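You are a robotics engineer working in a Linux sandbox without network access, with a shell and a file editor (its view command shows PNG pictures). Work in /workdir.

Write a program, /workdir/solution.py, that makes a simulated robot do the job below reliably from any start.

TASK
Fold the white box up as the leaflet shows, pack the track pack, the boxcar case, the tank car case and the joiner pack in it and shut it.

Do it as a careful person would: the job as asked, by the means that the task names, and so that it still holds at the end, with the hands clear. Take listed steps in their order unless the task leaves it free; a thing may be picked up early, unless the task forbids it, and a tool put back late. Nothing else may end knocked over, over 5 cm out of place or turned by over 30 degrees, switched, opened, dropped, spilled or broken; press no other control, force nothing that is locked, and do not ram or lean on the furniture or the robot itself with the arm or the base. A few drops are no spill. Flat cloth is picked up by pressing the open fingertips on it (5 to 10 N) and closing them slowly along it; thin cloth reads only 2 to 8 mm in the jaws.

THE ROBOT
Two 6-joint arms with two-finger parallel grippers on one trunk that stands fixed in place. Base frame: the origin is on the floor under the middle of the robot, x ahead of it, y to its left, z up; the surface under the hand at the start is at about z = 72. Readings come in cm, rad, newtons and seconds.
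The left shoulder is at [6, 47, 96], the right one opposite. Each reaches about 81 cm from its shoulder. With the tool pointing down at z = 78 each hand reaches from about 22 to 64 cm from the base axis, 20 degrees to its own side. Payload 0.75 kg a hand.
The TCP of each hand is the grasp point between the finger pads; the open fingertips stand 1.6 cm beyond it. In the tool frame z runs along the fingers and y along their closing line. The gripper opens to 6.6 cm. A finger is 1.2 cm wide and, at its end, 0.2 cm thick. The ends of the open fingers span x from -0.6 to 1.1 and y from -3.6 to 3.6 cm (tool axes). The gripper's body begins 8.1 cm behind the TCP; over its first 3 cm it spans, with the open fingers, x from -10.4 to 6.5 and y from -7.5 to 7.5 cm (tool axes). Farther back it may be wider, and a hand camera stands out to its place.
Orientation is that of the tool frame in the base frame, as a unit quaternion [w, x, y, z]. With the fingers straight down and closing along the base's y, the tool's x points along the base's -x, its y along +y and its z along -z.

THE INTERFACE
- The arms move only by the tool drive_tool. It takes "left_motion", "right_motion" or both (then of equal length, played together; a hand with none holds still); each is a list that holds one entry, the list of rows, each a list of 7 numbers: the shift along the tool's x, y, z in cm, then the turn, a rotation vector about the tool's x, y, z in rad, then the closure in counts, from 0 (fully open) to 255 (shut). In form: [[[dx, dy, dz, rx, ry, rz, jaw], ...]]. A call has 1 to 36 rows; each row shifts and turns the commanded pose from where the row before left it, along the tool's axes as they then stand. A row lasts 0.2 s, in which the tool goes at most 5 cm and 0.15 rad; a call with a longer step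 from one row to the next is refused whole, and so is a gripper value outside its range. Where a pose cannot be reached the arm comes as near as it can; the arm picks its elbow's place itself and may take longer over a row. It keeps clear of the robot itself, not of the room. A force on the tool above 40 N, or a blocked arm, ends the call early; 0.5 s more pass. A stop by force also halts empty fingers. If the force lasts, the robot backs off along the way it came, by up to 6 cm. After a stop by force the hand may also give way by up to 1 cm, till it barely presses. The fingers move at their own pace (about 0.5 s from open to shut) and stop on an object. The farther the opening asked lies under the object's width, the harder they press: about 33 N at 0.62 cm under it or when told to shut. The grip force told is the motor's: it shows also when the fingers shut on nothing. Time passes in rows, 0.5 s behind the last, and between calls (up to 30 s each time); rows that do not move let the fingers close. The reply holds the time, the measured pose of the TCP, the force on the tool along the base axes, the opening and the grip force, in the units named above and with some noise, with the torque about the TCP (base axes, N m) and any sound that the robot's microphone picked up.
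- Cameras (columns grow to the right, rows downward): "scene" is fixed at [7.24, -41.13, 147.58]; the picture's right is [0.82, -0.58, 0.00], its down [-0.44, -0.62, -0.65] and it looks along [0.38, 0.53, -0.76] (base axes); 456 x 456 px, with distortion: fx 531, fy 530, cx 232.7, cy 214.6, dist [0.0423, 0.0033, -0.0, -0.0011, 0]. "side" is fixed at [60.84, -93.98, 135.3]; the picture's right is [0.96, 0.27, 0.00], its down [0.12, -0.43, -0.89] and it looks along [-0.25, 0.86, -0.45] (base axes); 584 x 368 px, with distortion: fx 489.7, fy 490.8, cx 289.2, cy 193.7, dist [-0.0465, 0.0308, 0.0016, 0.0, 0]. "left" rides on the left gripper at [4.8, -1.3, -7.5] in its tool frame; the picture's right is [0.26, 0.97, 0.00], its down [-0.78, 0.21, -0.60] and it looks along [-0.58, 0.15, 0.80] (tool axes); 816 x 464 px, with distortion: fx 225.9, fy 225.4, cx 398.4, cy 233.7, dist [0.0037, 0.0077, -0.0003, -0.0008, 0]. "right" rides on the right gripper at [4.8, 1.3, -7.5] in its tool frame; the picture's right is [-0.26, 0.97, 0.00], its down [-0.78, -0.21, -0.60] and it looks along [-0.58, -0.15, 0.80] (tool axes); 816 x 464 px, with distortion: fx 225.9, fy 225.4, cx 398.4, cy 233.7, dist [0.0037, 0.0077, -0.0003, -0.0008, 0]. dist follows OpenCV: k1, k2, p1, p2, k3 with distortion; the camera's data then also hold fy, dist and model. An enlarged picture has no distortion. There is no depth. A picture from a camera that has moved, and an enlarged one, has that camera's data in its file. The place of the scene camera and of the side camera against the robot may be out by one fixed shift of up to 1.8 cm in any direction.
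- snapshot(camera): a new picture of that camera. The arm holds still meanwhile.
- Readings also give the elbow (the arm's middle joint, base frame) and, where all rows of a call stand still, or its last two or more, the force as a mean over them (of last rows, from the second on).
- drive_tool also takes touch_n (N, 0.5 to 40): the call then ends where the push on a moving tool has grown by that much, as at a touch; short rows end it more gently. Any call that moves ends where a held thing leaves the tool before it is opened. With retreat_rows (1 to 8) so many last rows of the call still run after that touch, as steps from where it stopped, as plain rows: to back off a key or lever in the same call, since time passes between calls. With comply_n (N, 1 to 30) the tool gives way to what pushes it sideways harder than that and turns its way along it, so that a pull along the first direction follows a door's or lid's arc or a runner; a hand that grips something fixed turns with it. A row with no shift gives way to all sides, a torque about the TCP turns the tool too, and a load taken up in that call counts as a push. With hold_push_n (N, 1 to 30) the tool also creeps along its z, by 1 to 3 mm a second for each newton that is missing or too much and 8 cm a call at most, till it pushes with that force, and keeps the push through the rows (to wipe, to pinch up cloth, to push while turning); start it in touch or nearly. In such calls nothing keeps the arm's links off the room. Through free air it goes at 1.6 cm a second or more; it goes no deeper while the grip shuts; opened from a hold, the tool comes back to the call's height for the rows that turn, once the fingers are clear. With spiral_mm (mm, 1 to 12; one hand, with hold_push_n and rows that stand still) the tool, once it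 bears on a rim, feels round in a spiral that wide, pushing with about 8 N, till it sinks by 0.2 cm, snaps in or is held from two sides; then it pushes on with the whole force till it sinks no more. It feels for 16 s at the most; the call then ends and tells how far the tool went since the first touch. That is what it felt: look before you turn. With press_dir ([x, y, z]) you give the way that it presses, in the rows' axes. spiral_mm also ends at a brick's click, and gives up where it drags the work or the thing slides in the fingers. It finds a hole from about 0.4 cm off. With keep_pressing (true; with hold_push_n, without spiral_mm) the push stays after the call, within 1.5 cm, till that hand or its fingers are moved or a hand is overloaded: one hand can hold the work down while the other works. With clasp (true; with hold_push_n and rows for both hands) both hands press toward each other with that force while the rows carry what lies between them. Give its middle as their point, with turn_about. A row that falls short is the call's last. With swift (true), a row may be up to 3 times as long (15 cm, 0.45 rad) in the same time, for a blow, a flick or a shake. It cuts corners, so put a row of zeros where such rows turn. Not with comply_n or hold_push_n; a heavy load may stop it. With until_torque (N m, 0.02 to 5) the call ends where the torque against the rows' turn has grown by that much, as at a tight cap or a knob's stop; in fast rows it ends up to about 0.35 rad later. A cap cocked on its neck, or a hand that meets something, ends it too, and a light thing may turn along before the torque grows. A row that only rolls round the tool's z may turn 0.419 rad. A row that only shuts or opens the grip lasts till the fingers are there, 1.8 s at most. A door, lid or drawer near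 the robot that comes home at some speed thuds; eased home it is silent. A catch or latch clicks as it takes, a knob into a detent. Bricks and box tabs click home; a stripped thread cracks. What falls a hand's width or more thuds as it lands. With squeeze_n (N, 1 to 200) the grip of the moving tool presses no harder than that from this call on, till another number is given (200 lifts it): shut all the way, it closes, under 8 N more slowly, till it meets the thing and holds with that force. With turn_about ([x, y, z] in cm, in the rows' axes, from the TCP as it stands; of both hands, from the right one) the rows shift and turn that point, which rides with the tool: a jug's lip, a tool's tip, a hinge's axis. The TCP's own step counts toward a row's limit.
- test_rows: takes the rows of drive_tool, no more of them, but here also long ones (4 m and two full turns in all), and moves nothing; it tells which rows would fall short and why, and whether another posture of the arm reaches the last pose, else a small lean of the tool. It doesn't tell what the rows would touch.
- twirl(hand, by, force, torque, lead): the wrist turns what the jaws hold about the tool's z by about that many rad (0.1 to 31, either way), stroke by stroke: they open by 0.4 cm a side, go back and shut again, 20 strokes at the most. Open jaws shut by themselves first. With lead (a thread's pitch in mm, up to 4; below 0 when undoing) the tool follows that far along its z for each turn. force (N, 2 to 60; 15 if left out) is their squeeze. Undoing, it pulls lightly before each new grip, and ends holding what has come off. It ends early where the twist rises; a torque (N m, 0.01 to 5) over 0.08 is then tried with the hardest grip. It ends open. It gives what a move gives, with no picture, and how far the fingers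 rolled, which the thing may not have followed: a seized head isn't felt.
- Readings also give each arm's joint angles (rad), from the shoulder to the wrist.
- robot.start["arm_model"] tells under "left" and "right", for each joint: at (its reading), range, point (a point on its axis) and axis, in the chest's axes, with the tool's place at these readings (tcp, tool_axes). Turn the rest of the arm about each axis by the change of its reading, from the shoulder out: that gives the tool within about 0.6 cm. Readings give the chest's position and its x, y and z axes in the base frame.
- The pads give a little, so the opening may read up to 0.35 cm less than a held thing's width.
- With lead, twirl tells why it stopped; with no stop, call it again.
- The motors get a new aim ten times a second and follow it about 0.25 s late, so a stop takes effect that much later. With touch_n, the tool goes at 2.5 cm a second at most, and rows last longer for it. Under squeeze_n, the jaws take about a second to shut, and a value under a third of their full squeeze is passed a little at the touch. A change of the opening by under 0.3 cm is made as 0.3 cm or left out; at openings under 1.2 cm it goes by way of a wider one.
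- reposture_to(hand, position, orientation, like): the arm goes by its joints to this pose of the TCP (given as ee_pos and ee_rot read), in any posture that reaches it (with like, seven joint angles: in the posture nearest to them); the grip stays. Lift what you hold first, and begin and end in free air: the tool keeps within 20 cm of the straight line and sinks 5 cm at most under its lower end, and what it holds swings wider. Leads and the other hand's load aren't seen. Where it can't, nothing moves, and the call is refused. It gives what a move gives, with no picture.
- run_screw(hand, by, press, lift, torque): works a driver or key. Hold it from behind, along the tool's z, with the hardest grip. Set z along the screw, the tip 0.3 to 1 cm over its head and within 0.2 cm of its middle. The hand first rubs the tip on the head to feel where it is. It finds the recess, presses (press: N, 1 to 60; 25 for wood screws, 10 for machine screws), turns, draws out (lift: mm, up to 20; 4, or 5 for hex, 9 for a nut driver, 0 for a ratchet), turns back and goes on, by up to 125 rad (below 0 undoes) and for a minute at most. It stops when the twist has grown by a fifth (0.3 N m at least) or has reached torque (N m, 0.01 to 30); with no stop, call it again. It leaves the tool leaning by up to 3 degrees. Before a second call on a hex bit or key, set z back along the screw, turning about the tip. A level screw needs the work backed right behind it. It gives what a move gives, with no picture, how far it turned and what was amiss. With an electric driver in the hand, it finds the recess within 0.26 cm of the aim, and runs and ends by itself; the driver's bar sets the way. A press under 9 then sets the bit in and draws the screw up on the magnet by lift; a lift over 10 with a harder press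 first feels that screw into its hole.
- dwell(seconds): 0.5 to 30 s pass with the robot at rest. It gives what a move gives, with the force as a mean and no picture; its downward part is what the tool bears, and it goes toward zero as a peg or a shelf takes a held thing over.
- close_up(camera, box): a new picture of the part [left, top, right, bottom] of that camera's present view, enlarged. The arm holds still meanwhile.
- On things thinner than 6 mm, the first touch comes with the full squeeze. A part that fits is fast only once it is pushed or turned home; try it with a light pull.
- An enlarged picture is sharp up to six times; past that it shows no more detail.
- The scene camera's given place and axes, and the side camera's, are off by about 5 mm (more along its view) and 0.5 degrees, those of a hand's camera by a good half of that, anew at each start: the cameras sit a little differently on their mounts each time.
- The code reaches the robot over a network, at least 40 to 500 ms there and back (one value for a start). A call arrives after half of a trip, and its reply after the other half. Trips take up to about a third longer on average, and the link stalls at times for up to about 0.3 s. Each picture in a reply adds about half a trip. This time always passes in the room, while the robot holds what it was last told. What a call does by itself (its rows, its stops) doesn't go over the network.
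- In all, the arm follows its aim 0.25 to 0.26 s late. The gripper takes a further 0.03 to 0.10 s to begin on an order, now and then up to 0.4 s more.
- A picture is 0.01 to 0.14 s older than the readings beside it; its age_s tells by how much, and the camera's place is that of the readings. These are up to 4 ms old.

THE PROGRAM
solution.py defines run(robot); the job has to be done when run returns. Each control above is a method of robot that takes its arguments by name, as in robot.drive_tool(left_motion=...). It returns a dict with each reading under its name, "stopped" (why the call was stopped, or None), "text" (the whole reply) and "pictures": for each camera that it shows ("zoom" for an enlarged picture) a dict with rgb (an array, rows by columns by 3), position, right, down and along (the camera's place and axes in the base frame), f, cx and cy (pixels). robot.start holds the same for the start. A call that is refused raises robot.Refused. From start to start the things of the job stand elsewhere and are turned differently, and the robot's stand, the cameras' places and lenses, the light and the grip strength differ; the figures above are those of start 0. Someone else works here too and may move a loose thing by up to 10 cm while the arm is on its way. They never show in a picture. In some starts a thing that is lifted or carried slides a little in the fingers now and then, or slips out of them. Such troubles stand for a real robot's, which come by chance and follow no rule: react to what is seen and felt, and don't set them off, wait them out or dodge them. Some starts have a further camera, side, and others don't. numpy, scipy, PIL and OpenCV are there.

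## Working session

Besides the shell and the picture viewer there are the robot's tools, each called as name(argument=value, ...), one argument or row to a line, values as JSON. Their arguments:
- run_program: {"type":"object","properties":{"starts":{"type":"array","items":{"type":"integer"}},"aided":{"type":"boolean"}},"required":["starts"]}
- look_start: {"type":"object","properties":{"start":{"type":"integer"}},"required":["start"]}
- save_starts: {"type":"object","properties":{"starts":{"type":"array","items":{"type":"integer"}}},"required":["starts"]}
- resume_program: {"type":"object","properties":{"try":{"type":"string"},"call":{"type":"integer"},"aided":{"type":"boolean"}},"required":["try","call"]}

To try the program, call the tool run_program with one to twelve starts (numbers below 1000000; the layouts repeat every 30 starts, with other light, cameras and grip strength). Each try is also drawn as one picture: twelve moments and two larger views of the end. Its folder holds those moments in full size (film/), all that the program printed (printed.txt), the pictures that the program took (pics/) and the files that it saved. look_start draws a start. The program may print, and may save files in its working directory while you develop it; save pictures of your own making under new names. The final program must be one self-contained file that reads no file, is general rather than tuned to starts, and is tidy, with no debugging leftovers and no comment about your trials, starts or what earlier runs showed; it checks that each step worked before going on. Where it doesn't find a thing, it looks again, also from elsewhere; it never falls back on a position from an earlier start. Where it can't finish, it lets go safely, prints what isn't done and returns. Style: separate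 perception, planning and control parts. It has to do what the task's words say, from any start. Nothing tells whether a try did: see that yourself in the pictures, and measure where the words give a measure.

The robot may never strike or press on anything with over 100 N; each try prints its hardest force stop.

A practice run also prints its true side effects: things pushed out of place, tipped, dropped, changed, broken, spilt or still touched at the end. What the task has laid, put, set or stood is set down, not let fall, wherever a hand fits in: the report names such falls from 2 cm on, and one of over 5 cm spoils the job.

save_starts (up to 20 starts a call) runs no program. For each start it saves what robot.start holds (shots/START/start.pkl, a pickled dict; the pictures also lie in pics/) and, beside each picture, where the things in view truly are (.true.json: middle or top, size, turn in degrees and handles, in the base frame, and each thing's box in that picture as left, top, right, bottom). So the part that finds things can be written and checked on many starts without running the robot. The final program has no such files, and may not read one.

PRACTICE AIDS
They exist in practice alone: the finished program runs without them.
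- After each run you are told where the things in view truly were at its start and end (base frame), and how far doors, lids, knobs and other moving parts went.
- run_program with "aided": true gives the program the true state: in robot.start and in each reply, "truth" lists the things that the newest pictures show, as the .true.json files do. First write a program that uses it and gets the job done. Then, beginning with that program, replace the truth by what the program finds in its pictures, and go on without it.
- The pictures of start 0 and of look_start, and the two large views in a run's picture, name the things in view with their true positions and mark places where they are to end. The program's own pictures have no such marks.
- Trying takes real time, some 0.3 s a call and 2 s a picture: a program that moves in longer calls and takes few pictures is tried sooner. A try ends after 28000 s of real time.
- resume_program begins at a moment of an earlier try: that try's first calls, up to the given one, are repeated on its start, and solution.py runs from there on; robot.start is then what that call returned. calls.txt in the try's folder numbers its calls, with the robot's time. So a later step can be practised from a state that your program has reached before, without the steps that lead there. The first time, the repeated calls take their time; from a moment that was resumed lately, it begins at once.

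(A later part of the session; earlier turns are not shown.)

```bash
cd /workdir; sed -n '/== fold the right wing/,/== fold the left wing/p' runs/068_start112/diag.txt | cut -c1-150; sed -n 1,330p dev/f/b_perception.py
```

```text
#483 t1501 == fold the right wing 
#483 t1501 shift [39.09 10.65 -9.68] [53.5 12.  20. ]
#499 t1554 obs 21 l 2 cpu1  x 53.8(-0.2) y 11.9(+0.0) yaw 20.3(-0.3)  
#515 t1594 lift rlw l 3 1 True
#519 t1606 obs 22 l 2 cpu1 BAD x 53.7(-0.0) y 11.9(-0.1) yaw 20.3(-0.3) rlw 6.2(-7.7)  
#534 t1643 lift rlw l 3 1 True
#538 t1656 obs 23 l 2 cpu1 BAD x 53.6(-0.0) y 11.8(-0.1) yaw 20.3(-0.2) rlw 14.3(-10.5)  
#553 t1692 lift rlw l 3 1 True
#557 t1706 obs 24 l 2 cpu2 BAD x 53.1(+0.0) y 11.6(-0.1) yaw 21.3(-0.6) rlw 17.5(+21.1)  
#571 t1744 obs 25 l 2 cpu1 BAD x 53.0(-0.1) y 11.6(-0.0) yaw 20.3(+0.0) rlw 10.5(+17.3)  
#589 t1793 obs 26 l 2 cpu1  x 52.0(-0.3) y 11.1(-0.1) yaw 23.3(-1.0) rlw 25.9(-0.2)  
#606 t1842 obs 27 l 2 cpu1  x 51.6(-0.1) y 10.9(-0.1) yaw 24.3(-0.5) rlw 38.4(+1.9)  
#621 t1884 obs 28 l 2 cpu1  x 51.5(+0.0) y 10.8(-0.1) yaw 24.3(-0.2) rlw 62.1(+1.3)  
#640 t1934 obs 29 l 2 cpu1  x 51.5(-0.0) y 10.8(-0.0) yaw 24.3(-0.1) rlw 98.6(-0.1)  
#640 t1934 == fold the left wing 
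# ======================================================================================================================
# Perception
# ======================================================================================================================

FINGER = np.array([(0.9, 0, 0), (-0.2, 0, 0), (0.9, 0.25, 0), (-0.2, 0.25, 0), (2.6, 0.2, -7.2), (-2.4, 0.2, -7.2),
                   (-3, 0.2, -9.5), (2.8, 3.0, -6.0), (1.8, 6, -7.2), (-2.6, 8, -9)])
PLACE = ('x', 'y', 'yaw')
FLAPS = {name: (-45 if 'ear' in name else -3, 120)
         for name in PANELS if name not in ('floor', 'wall top', 'inner wall')}


class Eye:
    """A hand camera, and what it has taught about its arm.

    The values: six joint offsets, shift (3) and lean (2) of the arm's base, shift (3) and turn (3) of the camera.
    """

    SPREAD = np.r_[np.radians([2, 2, 2, 3, 3, 3]), [0.2] * 3, np.radians([0.3] * 2), [0.3] * 3, np.radians([0.4] * 3)]

    def __init__(self, nominal, picture, p, R):
        position, axes = self.told(picture)
        self.nominal, self.mount = nominal, (R.T @ (position - p), R.T @ axes)
        self.grey = np.full(3, 128.0)
        self.learn(0 * self.SPREAD)

    def learn(self, values):
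        self.values, self.kin = values, self.nominal.skewed(values[:6], values[6:9], values[9:11])
        self.seat = self.mount[0] + values[11:14], rotation(values[14:]) @ self.mount[1]

    @staticmethod
    def told(picture):
        axes = np.stack([picture['right'], picture['down'], picture['along']], 1)
        return picture['position'] - TABLE, Rotation.from_matrix(axes).as_matrix()

    def joints(self, picture):
        """The joint angles at which a picture was taken."""
        position, axes = self.told(picture)
        R = axes @ self.mount[1].T
        return self.nominal.inverse(position - R @ self.mount[0], R)

    def camera(self, q):
        p, R = self.kin.forward(q)
        return p + R @ self.seat[0], R @ self.seat[1]


class View:
    """One picture of a hand camera: its log brightness, its warmth of colour and where the fingers hide it."""

    def __init__(self, picture, eye, width):
        self.eye, self.q = eye, eye.joints(picture)
        self.lens = {key: value for key, value in picture.items() if key != 'rgb'}
        rgb = cv2.GaussianBlur(picture['rgb'].astype(np.float32), (0, 0), 0.8)
        self.rgb, self.light = rgb.round().astype(np.uint8), np.log(rgb.mean(2) + 5)
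        self.warmth = cv2.GaussianBlur(np.log((rgb[..., 0] + 15) / (rgb[..., 2] + 15)), (0, 0), 1.0)
        hidden = np.zeros(self.light.shape, np.uint8)
        for side in (1, -1):
            pixels = self.project((FINGER + [0, width / 2, 0]) * [1, side, 1], eye.seat)
            cv2.fillConvexPoly(hidden, cv2.convexHull(pixels.clip(-3000, 3000).astype(np.int32)), 1)
        self.hidden = cv2.dilate(hidden, np.ones((13, 13), np.uint8)) > 0
        self.hidden[[0, -1]] = self.hidden[:, [0, -1]] = True
        self.free = ~self.hidden & (cv2.erode(self.light, np.ones((3, 3), np.uint8)) > np.log(50))
        self.shake = np.zeros(6)

    def masked(self, image):
        """The image with nan where the fingers or other black things are."""
        return np.where(self.free, image, np.nan)

    def broad(self):
        return self.masked(cv2.GaussianBlur(self.light, (0, 0), 2.0))

    def camera(self, shake=None):
        (position, axes), shake = self.eye.camera(self.q), self.shake if shake is None else shake
        return position + shake[:3], rotation(shake[3:]) @ axes

    def project(self, points, camera):
        d, lens = (points - camera[0]) @ camera[1], self.lens
        depth = np.maximum(d[..., 2], 0.01)
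        x, y = np.clip(d[..., 0] / depth, -9, 9), np.clip(d[..., 1] / depth, -9, 9)
        k1, k2, p1, p2, k3 = lens.get('dist', np.zeros(5))
        r2 = np.minimum(x * x + y * y, 6)
        gain = 1 + r2 * (k1 + r2 * (k2 + r2 * k3))
        x, y = x * gain + 2 * p1 * x * y + p2 * (r2 + 2 * x * x), y * gain + p1 * (r2 + 2 * y * y) + 2 * p2 * x * y
        return np.stack([lens['cx'] + lens['f'] * x, lens['cy'] + lens.get('fy', lens['f']) * y], -1)

    @staticmethod
    def pick(image, pixels):
        """The image's values at the nearest pixels."""
        return image[tuple((pixels[..., 1 - k] + 0.5).clip(0, image.shape[k] - 1).astype(int) for k in (0, 1))]

    @staticmethod
    def blend(image, pixels):
        """The image's values between pixels, for a two-dimensional array of them."""
        if not pixels.size:
            return np.zeros(pixels.shape[:2])
        return cv2.remap(image, pixels.astype(np.float32), None, cv2.INTER_LINEAR, borderMode=cv2.BORDER_REPLICATE)


def border_samples(spacing=0.6):
    """Points along every panel's border: the panel's number, the point and the way out of the panel."""
    samples = []
    for number, (_, _, _, outline) in enumerate(PANELS.values()):
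        corners = np.c_[outline, np.zeros(len(outline))]
        sense = np.sign(np.cross(corners, np.roll(corners, -1, 0))[:, 2].sum())
        for a, b in zip(corners, np.roll(corners, -1, 0)):
            count = int(np.linalg.norm(b - a) / spacing)
            samples += [(number, a + (b - a) * (i + 0.5) / count, sense * cross(unit(b - a), Z)) for i in range(count)]
    return [np.array(column) for column in zip(*samples)]


def panel_map():
    """The flat blank as a raster of panel numbers, 20 cells to the cm, with its origin in the middle."""
    cells = np.full((1600, 1600), 255, np.uint8)
    for number, (_, _, _, outline) in enumerate(PANELS.values()):
        cv2.fillPoly(cells, [np.round(np.array(outline) * 20 + 800).astype(np.int32)], number)
    return cells


BORDER_PANEL, BORDER_POINT, BORDER_OUT = border_samples()
PANEL_MAP = panel_map()
RIM = View.pick(PANEL_MAP, (BORDER_POINT + 0.9 * BORDER_OUT)[:, :2] * 20 + 800) == 255


def frames(box):
    return [np.array(column) for column in zip(*map(box.frame, PANELS))]


def cast(box, origin, points):
    """For each panel and each ray from `origin` through a point: how far beyond that point they meet, or inf."""
    R, t = frames(box)
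    start, end = np.einsum('ki,kij->kj', origin - t, R)[:, None], (points - t[:, None]) @ R
    share = start[..., 2] / (start[..., 2] - end[..., 2] + 1e-9)
    met = View.pick(PANEL_MAP, (start + share[..., None] * (end - start))[..., :2] * 20 + 800)
    hit = (met == np.arange(len(PANELS))[:, None]) & (share > 0)
    return np.where(hit, (share - 1) * np.linalg.norm(points - origin, axis=1), np.inf)


def border(box, local=BORDER_POINT, panel=BORDER_PANEL):
    R, t = frames(box)
    return t[panel] + np.einsum('nij,nj->ni', R[panel], local)


def family(names):
    """Which points of the border belong to these panels or to those that hang on them."""
    members = set(names)
    for name, (parent, *_) in PANELS.items():
        members |= {name} if parent in members else set()
    return np.array([name in members for name in PANELS])[BORDER_PANEL]


def buried(box):
    """Which points of the border lie inside the doubled front wall or under the shut lid."""
    names = [name for name in ('right front ear', 'left front ear') if min(box[name], box['wall top']) > 60]
    if box['back wall'] + box['lid'] > 170:
        names += ['right back ear', 'left back ear', 'right lid wing', 'left lid wing', 'lid flap']
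    return family(names)


class Edges:
    """The points of the box's borders that should show as edges in a view.

    A cut edge that is turned to the camera shows as a thin brown line (`cut`). Other edges show as steps: `sign` is 1
    where the card should be lighter than what lies beyond it, -1 where darker and 0 where that is open. Hollow creases
    show too softly to be of use. Distances across an edge count in grains: a pixel from afar, a millimetre from near.
    """

    def __init__(self, box, view, anywhere=False):
        camera, (R, t) = view.camera(), frames(box)
        face = np.sign(((camera[0] - t) * R[..., 2]).sum(1))
        normals, out = R[..., 2] * face[:, None], np.einsum('nij,nj->ni', R[BORDER_PANEL], BORDER_OUT)
        normal, sight = normals[BORDER_PANEL], camera[0] - border(box)
        distance = np.linalg.norm(sight, axis=1)
        sight, along = sight / distance[:, None], np.cross(out, normal)
        facing, cut = (normal * sight).sum(1), RIM & ((out * sight).sum(1) > 0.3) & (np.abs(normal[:, 2]) < 0.9)
        local = BORDER_POINT + HALF_CARD * (np.where(RIM, 0.6 * ~cut, 1) * face[BORDER_PANEL])[:, None] * Z
        local += HALF_CARD * ~RIM[:, None] * BORDER_OUT
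        points, outward = border(box, local), np.cross(sight, along)
        outward *= np.sign((outward * out).sum(1, keepdims=True)) / np.linalg.norm(outward, axis=1, keepdims=True)
        shown = (anywhere | view.pick(view.free, view.project(points, camera))) & ~buried(box)
        index = np.flatnonzero(shown & ((facing > 0.12) | cut))
        behind = cast(box, camera[0], (points + 0.3 * outward)[index])
        beyond, gap = normals[behind.argmin(0)], behind.min(0, initial=np.inf)
        hollow = (gap < 1.5) & ((beyond * out[index]).sum(1) < 0.5)
        keep = (cast(box, camera[0], (points - 0.1 * outward)[index]).min(0, initial=np.inf) > -0.5) & (gap > -0.5)
        keep &= cut[index] | np.isinf(gap) | ~hollow & ((normal[index] * beyond).sum(1) < cosd(30))
        step = (normal[index, 2] - np.where(np.isinf(gap), 0.1, beyond[:, 2]))[keep]
        self.view, self.index, self.sign = view, index[keep], np.sign(step) * (np.abs(step) > 0.45)
        self.local, self.out, self.cut, points = (a[self.index] for a in (local, outward, cut, points))
        self.pixels = view.project(points, camera)
        self.along = view.project(points + 0.2 * along[self.index], camera) - self.pixels
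        length = np.linalg.norm(self.along, axis=1) + 1e-9
        across = self.along[:, ::-1] * [1, -1] / length[:, None]
        ahead = ((view.project(points + 0.05 * self.out, camera) - self.pixels) * across).sum(1)
        self.across, self.weight = across * np.where(ahead < 0, -1, 1)[:, None], np.minimum(0.75 * length, 1)
        self.grain = np.hypot(0.8, 0.07 * view.lens['f'] / distance[self.index])

    def points(self, box):
        return border(box, self.local, BORDER_PANEL[self.index])

    def strength(self, offsets):
        """How much like its edge the picture looks at these offsets (half a grain apart) from each point."""
        lines = self.pixels[:, None] + offsets[:, None] * (self.across * self.grain[:, None])[:, None]
        light, warmth = (sum(self.view.blend(image, lines + k * self.along[:, None]) for k in (-1, 0, 1)) / 3
                         for image in (self.view.light, self.view.warmth))
        free, pale = self.view.pick(self.view.free, lines), light - 1.5 * warmth
        drop = (light + 0.5 * warmth)[:, 2:-6] - (light + 0.5 * warmth)[:, 6:-2]
        step = np.where(self.sign[:, None] == 0, 0.6 * np.abs(drop), self.sign[:, None] * drop)
        line = np.minimum(pale[:, :-8], pale[:, 8:]) - pale[:, 4:-4]
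        line = 1.5 * line.clip(0) + 0.3 * np.abs(drop)
        return np.where(self.cut[:, None], line, step) * (free[:, 2:-6] & free[:, 6:-2])

    def match(self, reach):
        """Looks up to `reach` grains to either side of each point for the edge."""
        offsets = np.arange(-reach - 3, reach + 3.1, 0.5)
        strength, offsets = self.strength(offsets), offsets[4:-4]
        peaks = (strength[:, 1:-1] >= strength[:, :-2]) & (strength[:, 1:-1] > strength[:, 2:])
        merit = np.minimum(strength[:, 1:-1], 0.3) * peaks / (1 + (offsets[1:-1] / reach) ** 2)
        rows, best = np.arange(len(strength)), merit.argmax(1) + 1
        a, b, c = (strength[rows, best + k] for k in (-1, 0, 1))
        self.merit, self.offset = merit.max(1), offsets[best] + 0.25 * (a - c) / np.minimum(a - 2 * b + c, -1e-6)
        self.found = self.merit > 0.05
        self.agreeing = self.found & (np.abs(self.offset) < 1.6)
        return self

    def offsets(self, box, camera):
        """By how many grains the points move across their edges with another box or camera."""
        return ((self.view.project(self.points(box), camera) - self.pixels) * self.across).sum(1) / self.grain

    def errors(self, box, camera):
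        return ((self.offsets(box, camera) - self.offset) * np.sqrt(self.weight))[self.found]

    def support(self):
        return (self.weight * (np.minimum(self.merit / 0.12, 1) - 0.4)).sum()

    def convincing(self):
        return self.agreeing.sum() > 25 and self.agreeing.mean() > 0.55


def descend(errors, start, prior, spread, scale, rounds=3):
    """Robust least squares: makes the errors (pixels) small, with the values held to `prior` by their `spread`."""
    x = np.array(start, float)
    e = errors(x)
    J = np.stack([(errors(x + d) - e) * 1000 for d in np.diag(spread) / 1000], 1)
    away = begin = (x - prior) / spread
    for _ in range(2 * rounds):
        weights = 0.3 / (1 + ((e + J @ (away - begin)) / scale) ** 2)
        away = np.linalg.solve(J.T * weights @ J + np.eye(len(x)), J.T * weights @ (J @ begin - e))
    return prior + away * spread


def flat_outline():
    return BORDER_POINT[RIM][::2], BORDER_OUT[RIM][::2]


def placed(points, places):
    """Points of the box's frame at each of many places."""
    (u, v, z), (x, y, yaw) = points.T, places.T[..., None]
    c, s = cosd(yaw), sind(yaw)
    return np.stack([x + c * u - s * v, y + s * u + c * v, z + 0 * c], -1).astype(np.float32)


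def contrast(view, image, inner, outer, places, height=0.0):
    """For each place, by how much the image is higher at the inner points than at the outer ones (1 each at most).

    Round the top of a thing with a height, an outer point is taken at its foot wherever its side shows.
    """
    camera = [part.astype(np.float32) for part in view.camera()]

    def scores(some):
        inside, outside = placed(inner, some), placed(outer, some)
        if height:
            outside[..., 2] -= height * (((outside - inside) * (camera[0] - outside)).sum(-1) > 0)
        a, b = (view.pick(image, view.project(points, camera)) for points in (inside, outside))
        return np.nansum(np.clip(a - b, -1, 1), 1)

    return piecewise(scores, places)


def around(place, span, size):
    return place + grid(*(np.arange(-a, a + b / 2, b) for a, b in zip(span, size)))


def align(box, view):
    """The edges that match once the view has been shifted and turned to fit the box."""
    for reach in (12, 9, 6, 4, 3, 3):
        edges = Edges(box, view).match(reach)
        view.shake = descend(lambda x: edges.errors(box, view.camera(x)), view.shake, np.zeros(6),
                             np.r_[1, 1, 1, 0.06, 0.06, 0.06], reach / 4)
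    edges = Edges(box, view).match(3)
    view.shake = np.zeros(6)
    return edges


def find_blank(views):
    """The flat blank's rough place, and its edges as matched in each view."""
    axes = np.arange(22, 64, 1.5), np.arange(-10, 52, 1.5), np.arange(-60, 61, 4.0)
    places, (points, out) = grid(*axes), flat_outline()
    scores = [contrast(view, view.broad() / 0.3, points - out, points + out, places) for view in views]
    cubes = [score.reshape([len(axis) for axis in axes]) for score in scores]
    best = places[sum(ndimage.maximum_filter(cube, size) for cube in cubes for size in ((7, 7, 5), 3)).argmax()]
    near = (np.abs(places - best) <= [7.5, 7.5, 12]).all(1)
    return Box(*best), [align(Box(*places[near][score[near].argmax()]), view) for view, score in zip(views, scores)]


def relocate(box, views, loose):
    """The box at the place, anywhere near its last one, where its settled panels stand out best from the table."""
    places, scores = around(box.place, (13.5, 13.5, 45), (1.5, 1.5, 5)), 0
    for view in views:
        edges = Edges(box, view, anywhere=True)
        use = (edges.sign > 0) & ~family(loose)[edges.index]
        points, out = box.local(edges.points(box))[use][::2], (edges.out @ box.R)[use][::2]
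        scores = scores + contrast(view, view.broad() / 0.3, points - 1.2 * out, points + 1.2 * out, places)
    return box.moved(places[scores.argmax()])


def locate(box, views, loose):
    """The box at the place, close to its last one, that fits the edges of its settled panels best."""
    changes, offsets = around(0, (2.4, 2.4, 7), (0.2, 0.2, 0.7)).astype(np.float32), np.arange(-42, 42.1, 0.5)
    scores = -1.5 * np.linalg.norm(changes * [1, 1, 0.3], axis=1)
    for view in views:
        edges = Edges(box, view)
        use = np.flatnonzero(~family(loose)[edges.index])
        if len(use):
            slopes = [edges.offsets(box.moved(box.place + 0.1 * d), view.camera()) * 10 for d in np.eye(3)]
            merit = (edges.strength(offsets) / 0.15).clip(0, 1)
            merit = ndimage.uniform_filter1d(ndimage.maximum_filter1d(merit, 5), 3)
            merit = (merit - merit.mean(1, keepdims=True)) * edges.weight[:, None]
            for k in use:
                scores += merit[k].take((changes @ [2 * slope[k] for slope in slopes] + 80.5).astype(int), mode='clip')
    return box.moved(box.place + changes[scores.argmax()])
```

```bash
cd /workdir; sed -n 330,620p dev/f/b_perception.py; grep -h "obs.* l 9[0-9]\|obs.*bw 8[78]" runs/06[678]_start*/diag.txt | cut -c1-130 | grep -v "l 87"
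```

```text
def refine(box, views, spreads, reaches):
    """Fits the box's place and some creases (a dict of name to leeway) to the edges near where they are expected."""
    keys = [*PLACE, *spreads]
    spread = np.r_[0.5, 0.5, 2, list(spreads.values()), np.tile([0.0015] * 3, len(views))]
    x = prior = np.r_[[box[key] for key in keys], np.zeros(3 * len(views))]

    def errors(x):
        shape, shakes = box.but(dict(zip(keys, x))), x[len(keys):].reshape(-1, 3)
        return np.concatenate([edges.errors(shape, edges.view.camera(np.r_[0, 0, 0, shake]))
                               for edges, shake in zip(matches, shakes)])

    for reach in reaches:
        matches = [Edges(box, view).match(reach) for view in views]
        x = descend(errors, x, prior, spread, reach / 4)
        box = box.but(dict(zip(keys, x)))
    return box


def support(box, views, reach):
    return sum(Edges(box, view).match(reach).support() for view in views)


def scan(box, views, ranges):
    """The box with these creases at the angles, within their ranges, that the views bear out best."""
    size, reach = (3.0, 2.5) if len(ranges) == 1 else (5.0, 6)
    tries = grid(*(np.arange(low, high + 1, size) for low, high in ranges.values()))
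    scores, shapes = np.array([support(box.but(dict(zip(ranges, angles))), views, reach) for angles in tries]), []
    for _ in range(3):
        best = tries[scores.argmax()]
        scores[np.abs(tries - best).max(1) < 1.5 * size] = -np.inf
        shapes.append(refine(box.but(dict(zip(ranges, best))), views, dict.fromkeys(ranges, 6), (reach + 1, 3)))
    return max(shapes, key=lambda shape: support(shape, views, 2))


class Evidence:
    """How far some views bear out a box."""

    def __init__(self, box, views):
        matches = [Edges(box, view).match(2) for view in views]
        self.index, weight, sign, cut, out, self.agreeing = (
            np.concatenate([getattr(edges, key) for edges in matches])
            for key in ('index', 'weight', 'sign', 'cut', 'out', 'agreeing'))
        self.weight = weight * np.where(cut | (sign > 0), 1, 0.3)
        self.direction = np.abs(out @ box.R[:, :2]).argmax(1)

    def tally(self, part):
        return self.weight[part] @ self.agreeing[part], self.weight[part].sum()

    def of(self, name):
        """How much is found of the borders that move with a crease, and how much of them is expected to show."""
        return self.tally(family([name])[self.index])

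    def confirms(self, name):
        found, expected = self.of(name)
        return found > 0.4 * expected + 1.5

    def denies(self, name):
        found, expected = self.of(name)
        return found < 0.35 * expected - 2

    def share(self):
        """The share of the expected edges that are found: along u or along v, whichever is less."""
        tallies = [self.tally(self.direction == k) for k in (0, 1)]
        return min((found + 1) / (expected + 4) for found, expected in tallies)


def track(box, views, groups, wide=False):
    """Finds the box again. Each of the groups is a dict of creases that may have moved, with their ranges.

    Any other panel that is not where it was is looked for as well.
    """
    loose = [name for ranges in groups for name in ranges]
    if wide:
        box = relocate(box, views, loose)
    box = locate(box, views, loose)
    for ranges in groups + groups[:-1]:
        box = scan(box, views, ranges)
    leeway = {**{name: 2 for name in FLAPS if abs(box[name]) > 5}, **dict.fromkeys(loose, 6)}
    box = refine(box, views, leeway, (4, 3))
    evidence = Evidence(box, views)
    for name in filter(evidence.denies, FLAPS):
        shape = scan(box, views, {name: FLAPS[name]})
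        if Evidence(shape, views).confirms(name) and support(shape, views, 2) > support(box, views, 2) + 6:
            box = shape
    return refine(box, views, leeway, (2,))


def likeness(box, view):
    """The share of the box's edges that one view shows where they are expected, give or take a few millimetres."""
    fit = refine(box, [view], {}, (6, 3))
    return Evidence(fit, [view]).share() * (np.abs((fit.place - box.place) * [1, 1, 0.3]).max() < 0.7)


def calibrate(box, matches, eyes, scales):
    """Fits the flat blank's place and both eyes' values to the matched edges."""
    def adopt(x):
        for eye, values in zip(eyes, np.split(x[3:], len(eyes))):
            eye.learn(values)
        return Box(*x[:3])

    def errors(x):
        blank = adopt(x)
        return np.concatenate([edges.errors(blank, edges.view.camera()) for edges in matches])

    x = np.r_[box.place, np.ravel([eye.values for eye in eyes])]
    for scale in scales:
        x = descend(errors, x, np.r_[box.place, 0 * x[3:]], np.r_[10, 10, 20, np.tile(Eye.SPREAD, len(eyes))], scale)
    return adopt(x)


def balance(eye, box, views):
    """Learns the table's colour in this eye, from around the flat blank."""
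    points, out = flat_outline()
    ring, colours = placed(points + 2 * out, box.place[None])[0], []
    for view in views:
        if view.eye is eye:
            pixels = view.project(ring, view.camera())
            colours.append(view.pick(view.rgb, pixels)[view.pick(view.free, pixels)])
    eye.grey = np.median(np.concatenate(colours), 0)


def top_view(view, image, cells):
    """The image at these points of the room, nan where they are seen too flatly."""
    camera = view.camera()
    steep = np.linalg.norm(cells - camera[0], axis=-1) < 3 * camera[0][2]
    return np.where(steep, view.pick(image, view.project(cells, camera)), np.nan)


def consensus(maps):
    """The mean of what several views tell, and near zero where few of them do."""
    return np.nansum(maps, 0) / (np.isfinite(maps).sum(0) + 1)


class Slab:
    """A block that lies flat: its length, width and height, its colour (hue, leeway, strength) and where it rests."""

    def __init__(self, size, colour=None, place=(0, 0, 0), base=0.0, clearness=0.0):
        self.size, self.colour, self.clearness = np.array(size, float), colour, clearness
        self.place, self.base, self.top = np.array(place, float), base, base + size[2]

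    def at(self, place, base, clearness=0.0):
        return Slab(self.size, self.colour, place, base, clearness)

    def outside(self, points):
        """How far points lie outside the block, seen from above."""
        return (np.abs(Box(*self.place).local(points)[..., :2]) - self.size[:2] / 2).max(-1)

    def rim(self, grown=0.0):
        """Points round the top's border, moved outward by `grown`, in the block's own frame."""
        a, b = self.size[:2] / 2
        along, across = (np.linspace(-1, 1, int(4 * n) if n < 6 else 24) * (n - 0.3) for n in (a, b))
        a, b = a + grown, b + grown
        return np.r_[grid(along, [-b, b], [self.top]), grid([-a, a], across, [self.top])]

    def outline(self):
        return placed(self.rim(), self.place[None])[0]

    def tint(self, view):
        """How much each pixel of a view has the block's colour; nan where it is hidden."""
        hue, leeway, strength = self.colour
        red, green, blue = np.moveaxis(np.minimum(view.rgb / view.eye.grey, 245 / view.eye.grey.max()), 2, 0)
        colour = (red - (green + blue) / 2 + 0.866j * (green - blue)) * np.exp(-1j * np.radians(hue))
        gate = np.clip(3 - 3 * np.abs(np.angle(colour, deg=True)) / leeway, 0, 1)
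        share = np.clip(1.5 * np.abs(colour) / strength - 0.5, 0, 1) * gate
        return np.where(view.hidden, np.nan, share).astype(np.float32)

    def find(self, views, base, near=None):
        """The block where the views show it, resting at height `base`, with how clearly they do (0 to 1)."""
        slab, tints = self.at(self.place, base), [self.tint(view) for view in views]
        coarse, spin = self.size[0] / 25 + 0.2, 90 if near is None else 30
        if near is None:
            xs, ys = np.arange(12, 80, 0.5), np.arange(-50, 60, 0.5)
            cells = grid(xs, ys, [slab.top]).reshape(len(xs), len(ys), 3)
            mass = consensus([top_view(view, tint, cells) for view, tint in zip(views, tints)])
            near = cells.reshape(-1, 3)[ndimage.gaussian_filter(mass, self.size[0] / 2).argmax()] * [1, 1, 0]

        def scores(places, band):
            inner, outer = slab.rim(-band), slab.rim(band)
            each = [contrast(view, tint, inner, outer, places, self.size[2]) for view, tint in zip(views, tints)]
            return np.array(each) / len(inner)

        places = around(near, (6 * coarse, 6 * coarse, spin), (coarse, coarse, 7.5))
        merit = scores(places, coarse).sum(0) - np.linalg.norm((places - near)[:, :2], axis=1) / 200
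        places = around(places[merit.argmax()], (coarse, coarse, 6), (0.1, 0.1, 1))
        each = scores(places, 0.2)
        total = each.sum(0)
        best = total >= total.max() - 0.01 * abs(total.max())
        return self.at(places[best].mean(0), base, each[:, total.argmax()].max())


PACKS = {'track pack': Slab((11.5, 3.2, 1.8), (54, 17, 0.55)),
         'boxcar case': Slab((7.8, 3.8, 2.1), (2, 21, 0.35)),
         'tank car case': Slab((7.8, 3.8, 2.1), (130, 65, 0.15)),
         'joiner pack': Slab((5.2, 3.6, 2.0), (220, 45, 0.25))}
BOARD = Slab((28.0, 15.0, 0.6), (30, 15, 0.3))


def find_pack(name, views, rests, near=None):
    """A pack on whichever of `rests` it lies, or else on the table."""
    place = PACKS[name].find(views, 0.3, near).place
    base = max([0] + [rest.top for rest in rests if rest.outside(place * [1, 1, 0]) < 0])
    return PACKS[name].find(views, base, place)


def find_leaflet(views, box):
    """The middle and the yaw of the leaflet's foot, which lies beyond the blank."""
    foot = grid([0], np.linspace(-21, 21, 29), [0])
    place, span, size = np.array([box['x'] + 28, 20, 0]), (18, 34, 24), (1, 2, 3)
    for band in (1.2, 0.8):
        places = around(place, span, size)
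        sheet, table = foot + band * (0.3 * X + Z), foot - band * X
        scores = sum(contrast(view, view.broad() / 0.25, sheet, table, places) for view in views)
        place, span, size = places[scores.argmax()], size, (0.25, 0.5, 0.5)
    return place


def find_table(views, box, board):
    """The x of the table's near edge, which is the last straight step before the box, and the y of the wall."""
    xs, ys = np.arange(8, 60, 0.25), np.arange(-20, 100, 0.5)
    cells = grid(xs, ys, [0]).reshape(len(xs), len(ys), 3)
    covered = (View.pick(PANEL_MAP, box.local(cells)[..., :2] * 20 + 800) < 255) | (board.outside(cells) < 0)
    covered = ndimage.binary_dilation(covered, iterations=6)
    light, warmth = (np.where(covered, np.nan, [top_view(v, v.masked(getattr(v, name)), cells) for v in views])
                     for name in ('light', 'warmth'))
    step = np.abs(light[:, 3:] - light[:, :-3]) + 2 * np.abs(warmth[:, 3:] - warmth[:, :-3])
    across = np.ma.median(np.ma.masked_invalid(step[..., ys < 60]), axis=(0, 2)).filled(0)
    across -= ndimage.median_filter(across, 17)
    peaks = (across == ndimage.maximum_filter(across, 9)) & (xs[:-3] < box['x'] - 8)
    edge = xs[np.argmax(peaks * (np.minimum(across, 0.03) + xs[:-3] / 4000))] + 0.5
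    groove = np.minimum(light[..., 8:], light[..., :-8]) - light[..., 4:-4]
    along = consensus(np.clip(groove, -0.1, 0.1))[xs > edge].mean(0)
    return edge, ys[4:-4][np.argmax(along * (ys[4:-4] > box['y'] + 25))]


#1298 t3700 obs 64 l 2 cpu4  x 39.0(+0.1) y 12.5(-0.2) yaw 3.7(+0.7) bw 87.8(-0.6) l 94.3(+1.5) {'lf': (86, 54)} 
#1566 t4535 obs 92 l 2 cpu4  x 32.9(-0.0) y 11.0(-0.1) yaw 2.1(-0.0) bw 88.7(-1.2) l 93.5(+3.2) {'lf': (86, 47)} 
#1088 t3262 obs 49 l 2 cpu3  x 38.4(-0.1) y 12.2(-0.1) yaw 1.0(-0.9) bw 88.3(-2.9) l 93.8(+4.2) {'lf': (86, 53)} 
#1129 t2952 obs 52 l 2 cpu3  x 33.8(-0.1) y 12.6(-0.1) yaw -8.3(+0.1) bw 89.2(-1.1) l 92.4(+2.7) {'lf': (88, 51)} 
#1133 t2839 obs 47 l 2 cpu2  x 33.1(+0.1) y 8.0(-0.0) yaw 1.3(+0.1) bw 88.7(-0.9) l 93.5(+4.0)  
#1096 t3136 obs 47 l 2 cpu3 BAD x 36.8(-0.1) y 10.2(+0.1) yaw 10.3(-0.4) bw 87.8(-0.5) l 94.3(+8.0) {'lf': (86, 45)} 
#971 t2560 obs 43 l 2 cpu2  x 40.4(-0.0) y 3.2(-0.1) yaw -9.6(-0.3) bw 87.8(-2.0) l 94.1(+4.6) {'lf': (86, 50)} 
#943 t2300 obs 40 l 2 cpu3  x 39.8(+0.0) y -0.4(-0.1) yaw -9.9(+0.2) bw 88.3(-2.7) l 93.2(+5.9) {'lf': (87, 51)} 
#1036 t2658 obs 45 l 2 cpu2  x 37.4(-0.1) y 3.3(+0.1) yaw -3.5(+0.4) bw 88.9(-0.6) l 93.2(+1.1) {'lf': (87, 46)} 
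#1016 t2591 obs 44 l 2 cpu3  x 28.6(+0.0) y 12.7(-0.1) yaw -0.5(+0.3) bw 87.8(-1.8) l 94.1(+2.4) {'lf': (86, 48), 'lfe': (90, 94)}
```

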